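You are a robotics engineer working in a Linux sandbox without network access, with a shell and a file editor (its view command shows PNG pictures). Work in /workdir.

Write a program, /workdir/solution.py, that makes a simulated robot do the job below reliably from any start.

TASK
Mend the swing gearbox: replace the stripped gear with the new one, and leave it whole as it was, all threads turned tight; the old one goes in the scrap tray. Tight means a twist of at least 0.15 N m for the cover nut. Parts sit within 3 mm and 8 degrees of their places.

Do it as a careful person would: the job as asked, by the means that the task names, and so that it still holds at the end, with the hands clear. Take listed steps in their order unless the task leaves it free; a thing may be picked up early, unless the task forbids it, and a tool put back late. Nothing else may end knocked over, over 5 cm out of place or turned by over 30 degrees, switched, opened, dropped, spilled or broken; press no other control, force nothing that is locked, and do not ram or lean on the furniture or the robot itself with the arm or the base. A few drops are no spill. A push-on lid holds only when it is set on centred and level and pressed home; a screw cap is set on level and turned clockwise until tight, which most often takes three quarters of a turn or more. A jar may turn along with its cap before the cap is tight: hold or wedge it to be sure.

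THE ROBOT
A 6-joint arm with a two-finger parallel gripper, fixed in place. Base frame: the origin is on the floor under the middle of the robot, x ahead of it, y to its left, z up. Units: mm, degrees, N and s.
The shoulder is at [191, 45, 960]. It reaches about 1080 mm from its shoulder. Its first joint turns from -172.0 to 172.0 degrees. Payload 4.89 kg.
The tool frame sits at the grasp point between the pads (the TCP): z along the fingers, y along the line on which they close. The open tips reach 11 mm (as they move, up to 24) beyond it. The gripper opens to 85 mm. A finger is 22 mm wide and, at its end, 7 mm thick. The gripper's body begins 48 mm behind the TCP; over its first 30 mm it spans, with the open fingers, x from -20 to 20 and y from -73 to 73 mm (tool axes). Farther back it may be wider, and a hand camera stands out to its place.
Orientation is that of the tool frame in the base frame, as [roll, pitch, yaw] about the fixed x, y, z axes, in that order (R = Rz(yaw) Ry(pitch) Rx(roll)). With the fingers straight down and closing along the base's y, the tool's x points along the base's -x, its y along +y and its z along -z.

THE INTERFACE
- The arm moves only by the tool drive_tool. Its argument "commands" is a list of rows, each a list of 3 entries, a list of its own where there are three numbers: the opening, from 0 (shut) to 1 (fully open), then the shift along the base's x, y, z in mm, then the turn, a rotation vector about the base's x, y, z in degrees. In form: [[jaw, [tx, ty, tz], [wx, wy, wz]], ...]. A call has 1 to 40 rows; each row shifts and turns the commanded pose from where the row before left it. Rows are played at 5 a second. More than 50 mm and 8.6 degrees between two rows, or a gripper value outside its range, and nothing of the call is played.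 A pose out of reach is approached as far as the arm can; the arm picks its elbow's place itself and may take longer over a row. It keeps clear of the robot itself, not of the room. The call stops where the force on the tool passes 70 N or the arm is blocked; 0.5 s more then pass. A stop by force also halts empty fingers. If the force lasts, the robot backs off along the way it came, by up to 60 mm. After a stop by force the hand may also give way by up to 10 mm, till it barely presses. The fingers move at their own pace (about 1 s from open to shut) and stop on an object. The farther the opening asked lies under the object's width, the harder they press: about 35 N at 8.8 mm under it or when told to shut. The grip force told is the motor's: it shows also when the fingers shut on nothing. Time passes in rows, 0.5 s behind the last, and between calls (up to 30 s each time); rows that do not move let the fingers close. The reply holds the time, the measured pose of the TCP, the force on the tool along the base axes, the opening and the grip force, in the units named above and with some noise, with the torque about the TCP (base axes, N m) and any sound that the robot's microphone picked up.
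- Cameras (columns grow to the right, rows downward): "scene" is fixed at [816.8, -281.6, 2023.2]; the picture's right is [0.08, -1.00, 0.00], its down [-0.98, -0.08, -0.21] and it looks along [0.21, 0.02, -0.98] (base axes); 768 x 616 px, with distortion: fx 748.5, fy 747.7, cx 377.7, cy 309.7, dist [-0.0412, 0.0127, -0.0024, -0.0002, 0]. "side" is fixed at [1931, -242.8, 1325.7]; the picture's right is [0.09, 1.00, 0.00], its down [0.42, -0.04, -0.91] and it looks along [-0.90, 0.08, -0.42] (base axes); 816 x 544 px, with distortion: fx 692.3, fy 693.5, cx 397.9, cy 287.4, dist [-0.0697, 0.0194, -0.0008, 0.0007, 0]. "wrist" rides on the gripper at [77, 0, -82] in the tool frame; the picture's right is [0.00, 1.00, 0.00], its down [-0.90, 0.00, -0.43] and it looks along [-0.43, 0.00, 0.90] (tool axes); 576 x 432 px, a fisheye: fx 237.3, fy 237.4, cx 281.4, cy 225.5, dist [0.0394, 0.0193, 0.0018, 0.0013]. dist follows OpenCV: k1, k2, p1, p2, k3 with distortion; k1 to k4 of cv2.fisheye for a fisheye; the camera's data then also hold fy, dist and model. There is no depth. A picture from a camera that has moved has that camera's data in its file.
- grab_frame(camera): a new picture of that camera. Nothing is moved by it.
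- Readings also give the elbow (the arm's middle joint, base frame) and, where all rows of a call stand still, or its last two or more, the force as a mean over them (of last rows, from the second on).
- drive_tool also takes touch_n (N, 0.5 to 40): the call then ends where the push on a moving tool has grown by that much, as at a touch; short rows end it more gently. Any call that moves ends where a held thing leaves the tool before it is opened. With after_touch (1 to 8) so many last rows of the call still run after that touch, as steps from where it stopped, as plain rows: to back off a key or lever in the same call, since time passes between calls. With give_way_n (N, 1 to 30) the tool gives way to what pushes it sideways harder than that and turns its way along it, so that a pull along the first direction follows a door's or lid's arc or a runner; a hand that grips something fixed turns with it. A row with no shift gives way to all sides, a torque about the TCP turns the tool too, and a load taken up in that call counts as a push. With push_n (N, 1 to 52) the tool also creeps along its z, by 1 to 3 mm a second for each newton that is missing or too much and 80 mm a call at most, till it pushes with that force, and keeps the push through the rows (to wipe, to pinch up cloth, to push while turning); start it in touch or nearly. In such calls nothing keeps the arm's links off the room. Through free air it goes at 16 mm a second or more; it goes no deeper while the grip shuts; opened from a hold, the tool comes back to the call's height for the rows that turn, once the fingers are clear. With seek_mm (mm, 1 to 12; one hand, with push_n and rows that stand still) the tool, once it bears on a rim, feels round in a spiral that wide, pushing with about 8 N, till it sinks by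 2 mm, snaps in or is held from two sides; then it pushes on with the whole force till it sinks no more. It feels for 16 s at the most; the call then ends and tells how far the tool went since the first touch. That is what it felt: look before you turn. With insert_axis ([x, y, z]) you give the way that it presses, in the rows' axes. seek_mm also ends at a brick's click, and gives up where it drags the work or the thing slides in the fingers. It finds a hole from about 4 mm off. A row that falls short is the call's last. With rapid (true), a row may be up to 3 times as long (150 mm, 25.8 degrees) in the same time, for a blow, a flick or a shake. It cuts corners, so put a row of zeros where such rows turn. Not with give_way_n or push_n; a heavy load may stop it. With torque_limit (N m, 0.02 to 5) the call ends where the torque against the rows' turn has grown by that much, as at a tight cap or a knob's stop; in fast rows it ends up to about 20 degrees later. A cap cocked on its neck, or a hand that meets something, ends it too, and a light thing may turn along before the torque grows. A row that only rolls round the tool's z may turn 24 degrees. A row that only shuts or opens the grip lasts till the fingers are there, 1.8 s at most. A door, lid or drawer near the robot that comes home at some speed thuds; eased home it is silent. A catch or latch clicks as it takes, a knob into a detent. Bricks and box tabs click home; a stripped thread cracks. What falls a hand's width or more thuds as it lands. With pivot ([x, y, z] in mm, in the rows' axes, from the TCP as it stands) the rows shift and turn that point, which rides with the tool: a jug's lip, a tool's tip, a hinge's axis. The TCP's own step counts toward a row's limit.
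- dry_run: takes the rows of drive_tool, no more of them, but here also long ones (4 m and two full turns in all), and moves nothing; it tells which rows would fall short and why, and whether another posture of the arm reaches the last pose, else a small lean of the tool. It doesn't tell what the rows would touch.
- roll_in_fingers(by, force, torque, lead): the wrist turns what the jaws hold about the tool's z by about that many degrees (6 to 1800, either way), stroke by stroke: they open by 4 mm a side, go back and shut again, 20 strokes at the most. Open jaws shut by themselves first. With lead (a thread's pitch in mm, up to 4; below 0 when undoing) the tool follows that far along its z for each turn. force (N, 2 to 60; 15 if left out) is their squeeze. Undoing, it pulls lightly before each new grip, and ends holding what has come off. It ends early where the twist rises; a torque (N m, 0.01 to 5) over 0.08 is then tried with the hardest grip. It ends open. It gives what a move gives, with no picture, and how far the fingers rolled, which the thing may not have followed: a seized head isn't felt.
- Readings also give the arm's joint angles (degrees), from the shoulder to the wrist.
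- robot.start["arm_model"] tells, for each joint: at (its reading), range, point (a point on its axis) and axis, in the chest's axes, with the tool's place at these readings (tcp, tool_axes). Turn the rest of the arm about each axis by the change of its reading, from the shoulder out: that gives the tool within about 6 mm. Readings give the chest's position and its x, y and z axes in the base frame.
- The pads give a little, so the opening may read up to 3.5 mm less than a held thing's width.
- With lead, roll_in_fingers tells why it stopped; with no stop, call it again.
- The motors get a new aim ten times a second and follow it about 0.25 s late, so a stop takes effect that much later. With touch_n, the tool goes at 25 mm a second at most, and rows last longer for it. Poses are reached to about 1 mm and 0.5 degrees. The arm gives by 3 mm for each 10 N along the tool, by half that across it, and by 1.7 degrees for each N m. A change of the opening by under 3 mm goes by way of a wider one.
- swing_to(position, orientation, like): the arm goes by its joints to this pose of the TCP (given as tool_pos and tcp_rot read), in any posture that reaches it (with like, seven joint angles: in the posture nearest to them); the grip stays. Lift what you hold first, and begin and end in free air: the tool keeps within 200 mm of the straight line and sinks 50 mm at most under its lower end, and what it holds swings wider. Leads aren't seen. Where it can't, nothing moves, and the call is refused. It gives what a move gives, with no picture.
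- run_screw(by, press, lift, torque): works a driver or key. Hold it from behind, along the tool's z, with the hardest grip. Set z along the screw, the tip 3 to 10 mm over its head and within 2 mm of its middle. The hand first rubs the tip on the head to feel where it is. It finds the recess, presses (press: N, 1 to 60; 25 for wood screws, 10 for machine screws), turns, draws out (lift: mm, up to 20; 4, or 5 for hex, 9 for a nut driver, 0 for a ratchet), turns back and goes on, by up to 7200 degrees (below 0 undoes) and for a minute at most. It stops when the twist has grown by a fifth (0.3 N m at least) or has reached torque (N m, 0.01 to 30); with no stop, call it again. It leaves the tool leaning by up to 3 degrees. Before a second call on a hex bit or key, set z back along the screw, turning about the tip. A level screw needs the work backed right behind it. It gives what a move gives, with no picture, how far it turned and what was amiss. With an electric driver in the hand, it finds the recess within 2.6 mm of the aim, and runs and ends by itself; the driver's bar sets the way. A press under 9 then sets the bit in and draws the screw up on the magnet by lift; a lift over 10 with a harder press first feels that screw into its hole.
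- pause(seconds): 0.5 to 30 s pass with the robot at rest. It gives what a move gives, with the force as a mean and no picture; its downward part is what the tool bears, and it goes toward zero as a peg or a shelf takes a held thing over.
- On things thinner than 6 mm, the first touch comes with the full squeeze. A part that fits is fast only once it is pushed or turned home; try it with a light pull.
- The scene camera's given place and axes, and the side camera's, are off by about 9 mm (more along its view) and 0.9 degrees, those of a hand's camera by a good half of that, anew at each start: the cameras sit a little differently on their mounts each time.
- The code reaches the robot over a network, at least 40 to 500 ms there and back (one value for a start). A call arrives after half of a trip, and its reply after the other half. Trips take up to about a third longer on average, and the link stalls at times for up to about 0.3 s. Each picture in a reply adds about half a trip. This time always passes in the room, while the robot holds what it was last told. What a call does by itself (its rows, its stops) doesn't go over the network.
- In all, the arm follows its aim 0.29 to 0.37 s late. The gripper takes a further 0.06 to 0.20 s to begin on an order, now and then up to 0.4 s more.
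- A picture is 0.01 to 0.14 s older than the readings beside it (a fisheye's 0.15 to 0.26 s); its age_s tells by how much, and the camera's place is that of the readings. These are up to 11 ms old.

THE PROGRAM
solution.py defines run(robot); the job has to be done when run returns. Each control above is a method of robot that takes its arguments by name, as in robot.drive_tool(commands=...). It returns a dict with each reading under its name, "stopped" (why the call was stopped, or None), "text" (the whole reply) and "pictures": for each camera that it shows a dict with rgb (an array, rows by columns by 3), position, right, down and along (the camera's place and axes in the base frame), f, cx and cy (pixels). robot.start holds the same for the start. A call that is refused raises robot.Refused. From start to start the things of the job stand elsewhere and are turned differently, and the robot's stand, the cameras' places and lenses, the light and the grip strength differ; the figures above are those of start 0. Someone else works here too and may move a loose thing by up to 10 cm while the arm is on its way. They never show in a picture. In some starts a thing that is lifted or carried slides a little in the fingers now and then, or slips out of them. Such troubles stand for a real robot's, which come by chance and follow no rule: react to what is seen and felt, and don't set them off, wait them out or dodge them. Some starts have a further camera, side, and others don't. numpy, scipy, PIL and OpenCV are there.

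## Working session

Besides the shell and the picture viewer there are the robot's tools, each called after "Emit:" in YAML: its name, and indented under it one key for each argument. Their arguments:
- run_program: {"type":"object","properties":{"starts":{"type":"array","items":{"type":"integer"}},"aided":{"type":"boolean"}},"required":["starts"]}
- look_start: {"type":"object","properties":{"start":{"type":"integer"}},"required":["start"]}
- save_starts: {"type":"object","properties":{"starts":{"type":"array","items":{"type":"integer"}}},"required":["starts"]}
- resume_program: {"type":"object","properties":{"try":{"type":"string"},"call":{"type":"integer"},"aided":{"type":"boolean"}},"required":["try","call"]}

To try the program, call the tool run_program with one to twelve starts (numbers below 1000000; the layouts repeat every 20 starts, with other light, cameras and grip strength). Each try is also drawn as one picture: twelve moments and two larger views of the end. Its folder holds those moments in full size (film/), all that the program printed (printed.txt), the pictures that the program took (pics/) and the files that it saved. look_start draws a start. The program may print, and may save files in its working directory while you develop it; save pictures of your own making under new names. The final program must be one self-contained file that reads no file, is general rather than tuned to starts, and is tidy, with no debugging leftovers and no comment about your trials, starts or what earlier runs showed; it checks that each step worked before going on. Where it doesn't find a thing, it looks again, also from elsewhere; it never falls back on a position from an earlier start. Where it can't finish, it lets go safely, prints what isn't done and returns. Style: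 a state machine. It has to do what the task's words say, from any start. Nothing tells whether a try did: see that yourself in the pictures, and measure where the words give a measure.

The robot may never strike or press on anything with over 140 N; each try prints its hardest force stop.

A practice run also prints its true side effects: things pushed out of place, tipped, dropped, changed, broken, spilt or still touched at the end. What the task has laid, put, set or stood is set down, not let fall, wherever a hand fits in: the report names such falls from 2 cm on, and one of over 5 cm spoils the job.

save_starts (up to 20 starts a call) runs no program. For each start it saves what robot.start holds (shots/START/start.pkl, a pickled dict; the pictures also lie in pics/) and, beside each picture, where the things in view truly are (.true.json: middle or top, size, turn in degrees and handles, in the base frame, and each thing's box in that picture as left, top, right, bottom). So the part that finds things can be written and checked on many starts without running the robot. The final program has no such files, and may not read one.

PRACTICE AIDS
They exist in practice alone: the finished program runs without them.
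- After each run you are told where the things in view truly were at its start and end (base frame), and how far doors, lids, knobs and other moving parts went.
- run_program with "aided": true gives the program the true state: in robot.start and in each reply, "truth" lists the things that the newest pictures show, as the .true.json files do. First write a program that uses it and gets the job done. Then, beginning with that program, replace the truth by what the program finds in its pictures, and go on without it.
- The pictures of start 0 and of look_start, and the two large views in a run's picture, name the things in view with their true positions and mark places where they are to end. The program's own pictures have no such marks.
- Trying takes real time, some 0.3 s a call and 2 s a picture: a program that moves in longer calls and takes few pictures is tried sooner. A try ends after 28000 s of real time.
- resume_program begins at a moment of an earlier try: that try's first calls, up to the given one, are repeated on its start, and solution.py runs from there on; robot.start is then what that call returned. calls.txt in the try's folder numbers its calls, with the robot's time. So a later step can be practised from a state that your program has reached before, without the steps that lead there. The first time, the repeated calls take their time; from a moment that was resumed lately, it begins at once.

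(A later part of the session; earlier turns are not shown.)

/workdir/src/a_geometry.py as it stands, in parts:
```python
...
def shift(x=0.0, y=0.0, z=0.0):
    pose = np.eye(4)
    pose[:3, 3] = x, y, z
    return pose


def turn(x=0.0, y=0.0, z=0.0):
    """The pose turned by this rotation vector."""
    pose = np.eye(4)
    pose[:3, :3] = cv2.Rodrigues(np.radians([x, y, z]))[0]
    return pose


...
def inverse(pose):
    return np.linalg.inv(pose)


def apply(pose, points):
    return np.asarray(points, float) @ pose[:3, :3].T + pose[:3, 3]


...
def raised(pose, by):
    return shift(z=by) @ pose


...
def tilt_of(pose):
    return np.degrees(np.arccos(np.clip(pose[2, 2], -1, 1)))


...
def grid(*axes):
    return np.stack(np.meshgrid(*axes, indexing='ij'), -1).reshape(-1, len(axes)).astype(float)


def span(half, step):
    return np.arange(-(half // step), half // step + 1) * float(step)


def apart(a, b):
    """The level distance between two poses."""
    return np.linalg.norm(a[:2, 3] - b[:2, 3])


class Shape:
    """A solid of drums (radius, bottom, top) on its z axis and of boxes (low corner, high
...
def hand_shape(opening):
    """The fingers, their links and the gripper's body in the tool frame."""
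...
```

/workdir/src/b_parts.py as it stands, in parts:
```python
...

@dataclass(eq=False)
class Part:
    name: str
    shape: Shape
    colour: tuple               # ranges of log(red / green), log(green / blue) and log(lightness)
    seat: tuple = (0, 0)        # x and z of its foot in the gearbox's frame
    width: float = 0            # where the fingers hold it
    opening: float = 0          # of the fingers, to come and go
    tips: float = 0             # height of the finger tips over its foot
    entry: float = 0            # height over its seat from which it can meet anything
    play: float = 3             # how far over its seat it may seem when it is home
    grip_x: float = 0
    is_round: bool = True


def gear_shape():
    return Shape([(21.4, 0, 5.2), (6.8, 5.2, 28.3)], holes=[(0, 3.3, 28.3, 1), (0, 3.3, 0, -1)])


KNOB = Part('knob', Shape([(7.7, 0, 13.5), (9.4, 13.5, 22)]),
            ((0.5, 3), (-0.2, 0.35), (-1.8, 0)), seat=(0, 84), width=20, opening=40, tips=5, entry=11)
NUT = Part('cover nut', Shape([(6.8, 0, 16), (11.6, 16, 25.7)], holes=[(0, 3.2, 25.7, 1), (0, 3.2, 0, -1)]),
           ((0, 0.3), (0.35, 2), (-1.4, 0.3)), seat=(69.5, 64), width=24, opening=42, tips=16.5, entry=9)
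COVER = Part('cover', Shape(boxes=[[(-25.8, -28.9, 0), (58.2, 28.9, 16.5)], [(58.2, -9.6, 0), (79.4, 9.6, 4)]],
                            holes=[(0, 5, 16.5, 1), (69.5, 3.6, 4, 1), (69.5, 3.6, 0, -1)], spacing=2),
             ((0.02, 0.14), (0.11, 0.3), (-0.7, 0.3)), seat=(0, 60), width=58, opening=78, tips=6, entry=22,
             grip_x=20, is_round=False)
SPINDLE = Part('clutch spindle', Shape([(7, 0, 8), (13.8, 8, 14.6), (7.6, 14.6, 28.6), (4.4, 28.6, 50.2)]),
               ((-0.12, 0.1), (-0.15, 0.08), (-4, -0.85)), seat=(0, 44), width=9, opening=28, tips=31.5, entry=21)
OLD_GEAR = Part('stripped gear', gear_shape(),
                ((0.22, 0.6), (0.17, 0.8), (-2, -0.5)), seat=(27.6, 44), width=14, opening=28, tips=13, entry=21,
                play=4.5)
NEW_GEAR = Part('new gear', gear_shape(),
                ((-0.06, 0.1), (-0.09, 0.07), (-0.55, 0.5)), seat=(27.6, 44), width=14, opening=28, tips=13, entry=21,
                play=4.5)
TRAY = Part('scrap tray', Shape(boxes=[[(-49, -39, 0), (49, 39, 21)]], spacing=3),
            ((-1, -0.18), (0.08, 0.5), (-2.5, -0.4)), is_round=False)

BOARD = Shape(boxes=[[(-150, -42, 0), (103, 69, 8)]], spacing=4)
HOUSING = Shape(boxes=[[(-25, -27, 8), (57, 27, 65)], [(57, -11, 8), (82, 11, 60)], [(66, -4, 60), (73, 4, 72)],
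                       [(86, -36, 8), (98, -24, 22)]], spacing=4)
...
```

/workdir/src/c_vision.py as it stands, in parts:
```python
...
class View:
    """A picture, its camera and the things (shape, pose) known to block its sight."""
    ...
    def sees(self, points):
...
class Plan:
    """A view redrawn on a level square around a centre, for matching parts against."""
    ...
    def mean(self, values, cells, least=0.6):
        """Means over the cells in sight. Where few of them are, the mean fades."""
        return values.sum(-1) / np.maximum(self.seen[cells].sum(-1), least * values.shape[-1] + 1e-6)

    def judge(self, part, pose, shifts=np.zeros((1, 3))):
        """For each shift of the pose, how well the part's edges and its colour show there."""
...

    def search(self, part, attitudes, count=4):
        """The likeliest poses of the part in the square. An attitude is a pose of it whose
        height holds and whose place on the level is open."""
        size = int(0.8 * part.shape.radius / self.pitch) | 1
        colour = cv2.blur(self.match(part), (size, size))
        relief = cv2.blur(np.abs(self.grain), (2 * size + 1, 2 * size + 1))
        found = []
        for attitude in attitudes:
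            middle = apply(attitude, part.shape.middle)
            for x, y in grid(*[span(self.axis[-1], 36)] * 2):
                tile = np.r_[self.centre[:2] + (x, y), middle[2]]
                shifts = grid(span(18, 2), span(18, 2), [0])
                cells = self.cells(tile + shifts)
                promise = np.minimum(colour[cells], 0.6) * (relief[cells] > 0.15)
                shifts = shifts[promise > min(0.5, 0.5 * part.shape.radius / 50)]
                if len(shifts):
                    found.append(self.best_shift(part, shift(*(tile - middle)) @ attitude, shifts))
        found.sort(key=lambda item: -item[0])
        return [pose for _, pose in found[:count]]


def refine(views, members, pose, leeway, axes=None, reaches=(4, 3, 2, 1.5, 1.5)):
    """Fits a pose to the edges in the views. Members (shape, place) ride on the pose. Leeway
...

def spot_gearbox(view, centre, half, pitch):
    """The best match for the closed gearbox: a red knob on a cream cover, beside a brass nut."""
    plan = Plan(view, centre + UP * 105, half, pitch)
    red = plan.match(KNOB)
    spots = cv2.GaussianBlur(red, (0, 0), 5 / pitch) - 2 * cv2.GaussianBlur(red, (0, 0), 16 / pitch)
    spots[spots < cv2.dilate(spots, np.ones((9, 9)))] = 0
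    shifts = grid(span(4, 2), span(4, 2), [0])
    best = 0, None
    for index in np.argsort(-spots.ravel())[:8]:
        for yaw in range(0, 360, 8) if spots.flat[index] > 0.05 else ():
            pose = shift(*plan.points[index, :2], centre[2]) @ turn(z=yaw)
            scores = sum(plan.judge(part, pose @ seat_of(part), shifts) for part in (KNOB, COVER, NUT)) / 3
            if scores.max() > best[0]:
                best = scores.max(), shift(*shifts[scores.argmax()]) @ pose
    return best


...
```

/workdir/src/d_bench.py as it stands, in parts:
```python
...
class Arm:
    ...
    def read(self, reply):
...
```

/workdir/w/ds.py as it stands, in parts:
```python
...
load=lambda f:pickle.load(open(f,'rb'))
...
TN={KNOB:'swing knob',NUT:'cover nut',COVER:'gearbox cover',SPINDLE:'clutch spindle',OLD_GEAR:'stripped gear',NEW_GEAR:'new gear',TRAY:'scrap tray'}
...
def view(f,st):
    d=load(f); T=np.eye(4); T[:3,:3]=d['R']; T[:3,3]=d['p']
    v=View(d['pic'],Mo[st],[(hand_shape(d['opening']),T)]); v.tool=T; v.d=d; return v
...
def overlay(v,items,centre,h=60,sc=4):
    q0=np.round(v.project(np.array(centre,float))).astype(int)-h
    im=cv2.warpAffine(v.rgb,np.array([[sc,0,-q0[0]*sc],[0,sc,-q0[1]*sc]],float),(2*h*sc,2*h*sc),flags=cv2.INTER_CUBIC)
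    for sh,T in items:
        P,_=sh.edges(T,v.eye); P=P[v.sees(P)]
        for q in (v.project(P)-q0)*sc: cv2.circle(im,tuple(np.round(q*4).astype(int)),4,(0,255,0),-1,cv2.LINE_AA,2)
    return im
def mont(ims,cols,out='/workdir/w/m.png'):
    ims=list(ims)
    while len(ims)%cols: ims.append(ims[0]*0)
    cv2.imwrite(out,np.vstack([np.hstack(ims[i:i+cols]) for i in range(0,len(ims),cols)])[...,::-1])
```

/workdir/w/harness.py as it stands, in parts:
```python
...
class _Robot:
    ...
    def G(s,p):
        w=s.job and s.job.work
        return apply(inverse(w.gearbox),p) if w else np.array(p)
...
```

Emit:
resume_program:
  try: "017_start16"
  call: 73
  aided: true

```text
start 16: the program ran to its end; ended at 499 s after 80 calls; force stops 0; side effects: none; picture: runs/023_start16/film.png
truly, at the start (base frame, mm): new gear middle [802.0, -308.0, 774.0], turned -145.0 degrees; gearbox cover middle [757.0, -212.0, 828.0], turned 45.0 degrees; cover nut middle [787.0, -182.0, 837.0], turned 45.0 degrees; swing knob middle [738.0, -231.0, 855.0], turned 45.0 degrees; scrap top [846.0, -111.0, 764.0], turned 43.0 degrees
truly, at the end (base frame, mm): new gear middle [818.0, -325.0, 774.0], turned -170.0 degrees; clutch spindle middle [777.0, -371.0, 785.0], turned 91.0 degrees; gearbox cover middle [882.0, -236.0, 768.0], turned 46.0 degrees; cover nut middle [755.0, -311.0, 770.0], turned 40.0 degrees; swing knob middle [717.0, -339.0, 769.0], turned -138.0 degrees; stripped gear middle [554.0, -223.0, 774.0], turned 15.0 degrees; scrap top [846.0, -111.0, 764.0], turned 43.0 degrees; scrap tray middle [846.0, -111.0, 771.0], turned 43.0 degrees; wire brush middle [739.0, -60.0, 780.0], turned -138.0 degrees; insulating tape middle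 [530.0, -134.0, 769.0], turned -135.0 degrees; paint brush middle [721.0, 14.0, 768.0], turned -127.0 degrees
truly, parts that move: tare key slides from 0 (shut) to 2 (open) mm: -0 at the start, -0 to -0 on the way, -0 at the end
cover lean 0 from [  72.5 -104.4   32.5] -> (array([  98. , -105.5,    8.5]), 'tilt', 0, [760.0, 777.0])
clutch spindle lean 54 from [ -87.1 -143.    65.3] -> (array([ -71.7, -127. ,   25.5]), 'tilt', 0, [760.0, 811.0])
stripped gear lean 49 from [-137.2  141.1   62.4] -> (array([-125.2,  135.2,   14.5]), 'tilt', 0, [760.0, 789.0])
new gear lean 44 from [ -14.5 -127.9   36.4] -> (array([ -10.2, -123.4,   14.5]), 'tilt', 0, [760.0, 789.0])
time 498.9 cpu 16 pics 22 calls 80
```

```bash
cd /workdir/w; cat >> ds.py <<'E'
def view2(f):
    d=load(f); v=View(d['pic'],d['mount'],[(hand_shape(d['opening']),d['tool'])]); v.tool=d['tool']; v.d=d; return v
def drops():
    for d in sorted(glob.glob('/workdir/runs/017_*')+glob.glob('/workdir/runs/019_*')+glob.glob('/workdir/runs/02[0-3]_*')):
        for tag,part in (('knob',KNOB),('nut',NUT),('cover',COVER),('spindle',SPINDLE),('gear',OLD_GEAR),('gearN',NEW_GEAR)):
            fs=sorted(glob.glob(f'{d}/snap_*_drop_{tag}.pkl'))
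            if fs: yield d[14:],part,[view2(f) for f in fs]
E
cat > t12.py <<'E'
from ds import *
ims=[]
for n,part,V in drops():
    ts=[v.d['truth'][TN[part]] for v in V]
    if ts[-1]['tilt']>3:
        print(n,part.name,[(t['centre'],t['tilt']) for t in ts])
        ims+=[overlay(v,[],t['centre'],30,2) for v,t in zip(V,ts)]
mont(ims,9)
E
python t12.py
```

```text
017_start1 knob [([841.0, -147.0, 771.0], 180), ([841.0, -147.0, 771.0], 180), ([841.0, -147.0, 771.0], 180)]
017_start1 cover nut [([887.0, -145.0, 771.0], 90), ([887.0, -145.0, 771.0], 90), ([887.0, -145.0, 771.0], 90)]
017_start16 cover nut [([757.0, -296.0, 771.0], 90), ([757.0, -296.0, 771.0], 90), ([757.0, -296.0, 771.0], 90)]
017_start17 cover nut [([650.0, -28.0, 773.0], 180), ([650.0, -28.0, 773.0], 180), ([650.0, -28.0, 773.0], 180)]
017_start3 knob [([315.0, -644.0, 771.0], 180), ([315.0, -644.0, 771.0], 180), ([315.0, -644.0, 771.0], 180)]
017_start3 cover nut [([314.0, -663.0, 773.0], 180), ([314.0, -663.0, 773.0], 180), ([314.0, -663.0, 773.0], 180)]
017_start5 cover nut [([781.0, -278.0, 770.0], 74), ([781.0, -278.0, 770.0], 74), ([781.0, -278.0, 770.0], 74)]
017_start8 knob [([729.0, 457.0, 769.0], 81), ([729.0, 457.0, 769.0], 81), ([729.0, 457.0, 769.0], 81)]
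017_start8 cover nut [([497.0, 273.0, 770.0], 74), ([497.0, 273.0, 770.0], 74), ([497.0, 273.0, 770.0], 74)]
019_start1 clutch spindle [([513.0, -162.0, 770.0], 105), ([513.0, -162.0, 770.0], 105), ([513.0, -162.0, 770.0], 105)]
020_start3 stripped gear [([360.0, -545.0, 830.0], 49), ([360.0, -545.0, 830.0], 49), ([360.0, -545.0, 830.0], 49)]
020_start3 new gear [([277.0, -605.0, 773.0], 121), ([277.0, -605.0, 773.0], 121), ([277.0, -605.0, 773.0], 121)]
021_start5 clutch spindle [([757.0, -294.0, 770.0], 105), ([757.0, -294.0, 770.0], 105), ([757.0, -294.0, 770.0], 105)]
021_start5 stripped gear [([748.0, -105.0, 773.0], 122), ([748.0, -105.0, 773.0], 122), ([748.0, -105.0, 773.0], 122)]
```

View /workdir/w/m.png

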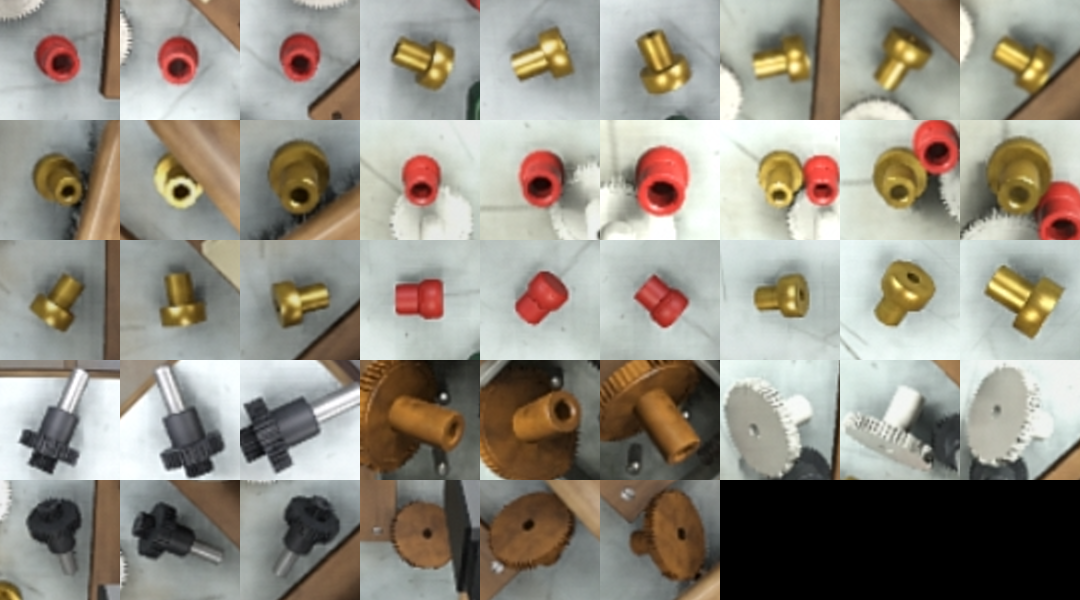

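```bash
cd /workdir/src; python - <<'E'
p='b_parts.py'; s=open(p).read()
i=s.index('@dataclass'); j=s.index('BOARD = ')
s=s[:i]+'''@dataclass(eq=False)
class Part:
    name: str
    shape: Shape
    colour: tuple               # ranges of log(red / green), log(green / blue) and log(lightness)
    rests: tuple = (0,)         # the tilts at which it can lie on a level surface
    seat: tuple = (0, 0)        # x and z of its foot in the gearbox's frame
    width: float = 0            # where the fingers hold it
    opening: float = 0          # of the fingers, to come and go
    tips: float = 0             # height of the finger tips over its foot
    entry: float = 0            # height over its seat from which it can meet anything
    play: float = 3             # how far over its seat it may seem when it is home
    grip_x: float = 0
    is_round: bool = True


def gear(name, colour):
    return Part(name, Shape([(21.4, 0, 5.2), (6.8, 5.2, 28.3)], holes=[(0, 3.3, 28.3, 1), (0, 3.3, 0, -1)]),
                colour, rests=(0, 122, 180), seat=(27.6, 44), width=14, opening=28, tips=13, entry=21, play=4.5)


KNOB = Part('knob', Shape([(7.7, 0, 13.5), (9.4, 13.5, 22)], holes=[(0, 4.6, 0, -1)]),
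            colour=((0.5, 3), (-0.2, 0.35), (-1.8, 0)),
            rests=(0, 82, 180), seat=(0, 84), width=20, opening=40, tips=5, entry=11)
NUT = Part('cover nut', Shape([(6.8, 0, 16), (11.6, 16, 25.7)], holes=[(0, 3.2, 25.7, 1), (0, 3.2, 0, -1)]),
           colour=((0, 0.3), (0.35, 2), (-1.4, 0.3)),
           rests=(0, 74, 90, 180), seat=(69.5, 64), width=24, opening=42, tips=16.5, entry=9)
COVER = Part('cover', Shape(boxes=[[(-25.8, -28.9, 0), (58.2, 28.9, 16.5)], [(58.2, -9.6, 0), (79.4, 9.6, 4)]],
                            holes=[(0, 5, 16.5, 1), (69.5, 3.6, 4, 1), (69.5, 3.6, 0, -1)], spacing=2),
             colour=((0.02, 0.14), (0.11, 0.3), (-0.7, 0.3)),
             rests=(0, 180), seat=(0, 60), width=58, opening=78, tips=6, entry=22, grip_x=20, is_round=False)
SPINDLE = Part('clutch spindle', Shape([(7, 0, 8), (13.8, 8, 14.6), (7.6, 14.6, 28.6), (4.4, 28.6, 50.2)]),
               colour=((-0.12, 0.1), (-0.15, 0.08), (-4, -0.85)),
               rests=(0, 105), seat=(0, 44), width=9, opening=28, tips=31.5, entry=21, play=4)
OLD_GEAR = gear('stripped gear', ((0.22, 0.9), (0.17, 1.0), (-2, -0.5)))
NEW_GEAR = gear('new gear', ((-0.06, 0.1), (-0.09, 0.07), (-0.55, 0.5)))
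TRAY = Part('scrap tray', Shape(boxes=[[(-49, -39, 0), (49, 39, 21)]], spacing=3),
            colour=((-1, -0.18), (0.08, 0.5), (-2.5, -0.4)), is_round=False)

'''+s[j:]
s+='''

def bottom_of(part, pose):
    return apply(pose, part.shape.wire[:, :3])[:, 2].min()


def attitudes_of(part, tilts):
    """The part at these tilts and turned every way that shows, with its lowest point at height 0."""
    poses = [turn(z=yaw) @ turn(y=tilt) for tilt in tilts
             for yaw in range(0, 360, 9 if not part.is_round else 360 if tilt % 180 == 0 else 20)]
    return [raised(pose, -bottom_of(part, pose)) for pose in poses]
'''
open(p,'w').write(s)
p='c_vision.py'; s=open(p).read()
s=s.replace('''def spot_gearbox(''','''def sightings(views, part, centre, half, attitudes):
    """Poses of the part around the centre that the first view suggests, each fitted to all views
    and with how well these bear it out."""
    plans = [Plan(view, centre, half + part.shape.radius) for view in views]
    found = []
    for guess in plans[0].search(part, attitudes, half):
        middle = apply(guess, part.shape.middle)
        judges = [plan for plan in plans if plan.view.sees(middle[None])[0]] or plans[:1]
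        ray = (views[0].eye - middle) / (views[0].eye - middle)[2]
        shifts = span(16 if len(judges) > 1 else 0, 1.5)[:, None] * ray
        scores = np.mean([plan.judge(part, guess, shifts) for plan in judges], axis=0)
        found.append((scores.max(), shift(*shifts[scores.argmax()]) @ guess, judges))
    fitted = []
    for _, guess, judges in sorted(found, key=lambda item: -item[0])[:8]:
        about = shift(*part.shape.middle)
        pose = refine([plan.view for plan in judges], [(part.shape, inverse(about))], guess @ about,
                      (3, 3, 2, 4, 4, 6), reaches=(4, 3, 3, 2, 2, 1.5, 1.5)) @ inverse(about)
        fitted.append((np.mean([plan.judge(part, pose) for plan in judges]), pose))
    return fitted


def spot_gearbox(''')
s=s.replace('''    def search(self, part, attitudes, count=4):
        """The likeliest poses of the part in the square. An attitude is a pose of it whose
        height holds and whose place on the level is open."""''','''    def search(self, part, attitudes, half):
        """The likeliest poses of the part up to this far from the centre. An attitude is a pose
        of it whose height holds and whose place on the level is open."""''')
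s=s.replace("for x, y in grid(*[span(self.axis[-1], 36)] * 2):","for x, y in grid(span(half, 36), span(half, 36)):")
s=s.replace("return [pose for _, pose in found[:count]]","return [pose for _, pose in found[:24]]")
open(p,'w').write(s)
E
cd ../w; cat > t13.py <<'E'
from ds import *
ims=[]
for n,part,V in drops():
    t=V[-1].d['truth'][TN[part]]; G=V[0].d['G']; c=np.array(t['centre']); t0=time.time()
    if t['tilt']<3 and part is COVER and n!='019_start1': continue
    W=V[:2]
    S=sightings(W,part,np.r_[c[:2]+[23,-31],G[2,3]+12],110,[raised(a,G[2,3]) for a in attitudes_of(part,part.rests)]); t1=time.time()
    if c[2]>800:
        for lev,tl in ((48,(0,25,50,75,100,125)),(77,part.rests)):
            S+=sightings(W,part,apply(G,(25,0,lev+12)),40,[raised(a,G[2,3]+lev) for a in attitudes_of(part,tl)])
    S.sort(key=lambda x:-x[0]); s,P=S[0]
    other=[(round(a,2),round(tilt_of(b))) for a,b in S if np.degrees(np.arccos(min(1,b[:3,2]@P[:3,2])))>25 or apart(b,P)>10][:1]
    print(n,part.name[:8],'true',t['tilt'],'got %.0f s %.2f'%(tilt_of(P),s),'err',apply(P,part.shape.middle)-c,'bottom %.1f'%(bottom_of(part,P)-G[2,3]),other,'%.0f+%.0fs'%(t1-t0,time.time()-t1))
    if t['tilt']>3: ims+=[overlay(v,[(part.shape,P)],c,36,2) for v in V[1:]]
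mont(ims,8)
E
python t13.py
```

```text
017_start1 knob true 180 got 6 s 1.08 err [  1.01  -0.6  -15.46] bottom -15.6 [(np.float64(0.82), 180)] 1+0s
017_start1 cover nu true 90 got 91 s 0.67 err [-0.31 -0.   -0.52] bottom -0.6 [(np.float64(0.37), 74)] 2+0s
017_start12 knob true 0 got 1 s 1.08 err [ 0.28  0.69 -3.95] bottom -3.5 [(np.float64(0.74), 178)] 1+0s
017_start12 cover nu true 0 got 1 s 1.12 err [-0.46 -0.34  1.31] bottom 2.0 [(np.float64(0.63), 178)] 3+0s
017_start16 knob true 0 got 2 s 1.00 err [ 0.88 -0.2  -0.83] bottom -0.6 [(np.float64(0.71), 177)] 1+0s
017_start16 cover nu true 90 got 90 s 0.50 err [ 0.57 -0.17 -0.63] bottom -0.7 [(np.float64(0.4), 89)] 2+0s
017_start17 knob true 0 got 1 s 0.88 err [ 0.34 -0.37 -0.92] bottom 76.5 [(np.float64(0.59), 177)] 1+2s
017_start17 cover nu true 180 got 178 s 0.69 err [ 0.61  0.64 -0.82] bottom -0.5 [(np.float64(0.57), 2)] 4+0s
017_start2 knob true 0 got 4 s 0.99 err [-0.54 -0.91 -1.45] bottom -1.6 [(np.float64(0.74), 174)] 1+0s
017_start2 cover nu true 0 got 0 s 1.00 err [-0.26 -0.28  0.41] bottom 77.8 [(np.float64(0.56), 73)] 3+5s
017_start3 knob true 180 got 7 s 0.87 err [  0.52  -0.05 -12.8 ] bottom -12.9 [(np.float64(0.77), 178)] 1+0s
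017_start3 cover nu true 180 got 179 s 0.85 err [ 0.13 -0.26 -0.32] bottom 0.3 [(np.float64(0.68), 1)] 2+0s
017_start5 knob true 0 got 3 s 1.03 err [ 0.35  0.29 -4.09] bottom -3.9 [(np.float64(0.7), 176)] 1+0s
017_start5 cover nu true 74 got 78 s 0.53 err [-1.25 -0.16  0.88] bottom 0.7 [(np.float64(0.38), 88)] 2+0s
017_start8 knob true 81 got 83 s 0.79 err [-0.5  -1.12  0.41] bottom 1.7 [(np.float64(0.54), 1)] 1+0s
017_start8 cover nu true 74 got 73 s 0.83 err [-0.24 -0.73 -2.07] bottom -1.0 [(np.float64(0.43), 92)] 3+0s
019_start1 cover true 0 got 2 s 0.86 err [ 0.15 -0.35 -0.47] bottom -1.1 [(np.float64(0.67), 176)] 10+0s
019_start1 clutch s true 105 got 105 s 0.51 err [ 0.07  0.5  -0.71] bottom -0.8 [(np.float64(0.26), 108)] 2+0s
019_start1 stripped true 0 got 178 s 0.92 err [ -1.64  -1.01 -18.51] bottom -18.2 [(np.float64(0.88), 0)] 4+0s
019_start1 new gear true 0 got 2 s 0.90 err [-0.23 -0.19 -0.09] bottom -0.2 [(np.float64(0.69), 129)] 11+0s
020_start3 clutch s true 0 got 1 s 0.75 err [-1.01  0.06  1.66] bottom 2.1 [(np.float64(0.32), 2)] 5+0s
020_start3 stripped true 49 got 50 s 0.70 err [-0.55 -0.02 -0.55] bottom 44.6 [(np.float64(0.59), 126)] 4+7s
020_start3 new gear true 121 got 123 s 0.60 err [ 0.2  -0.37 -0.56] bottom -0.3 [(np.float64(0.4), 178)] 9+0s
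021_start5 clutch s true 105 got 104 s 0.65 err [-0.21 -0.29 -0.88] bottom -1.1 [(np.float64(0.31), 5)] 2+0s
021_start5 stripped true 122 got 122 s 0.86 err [ 0.07 -0.07  0.84] bottom 1.1 [(np.float64(0.53), 126)] 4+0s
021_start5 new gear true 0 got 134 s 0.84 err [  5.7    3.93 -15.73] bottom -15.8 [(np.float64(0.84), 2)] 11+0s
022_start8 clutch s true 0 got 1 s 0.79 err [-0.01 -1.21 -1.81] bottom -0.7 [(np.float64(0.4), 112)] 2+0s
022_start8 stripped true 0 got 175 s 0.89 err [ -0.46  -1.68 -19.29] bottom -18.6 [(np.float64(0.87), 1)] 5+0s
022_start8 new gear true 0 got 180 s 0.99 err [  0.43  -1.22 -21.72] bottom -20.6 [(np.float64(0.86), 1)] 11+0s
023_start16 clutch s true 0 got 1 s 0.68 err [ 0.25 -0.44 -1.18] bottom -0.9 [(np.float64(0.42), 111)] 2+0s
023_start16 stripped true 0 got 176 s 0.97 err [ -0.76   0.03 -19.32] bottom -19.5 [(np.float64(0.89), 134)] 3+0s
023_start16 new gear true 0 got 133 s 0.91 err [  6.33   4.31 -17.11] bottom -17.2 [(np.float64(0.89), 1)] 11+0s
```

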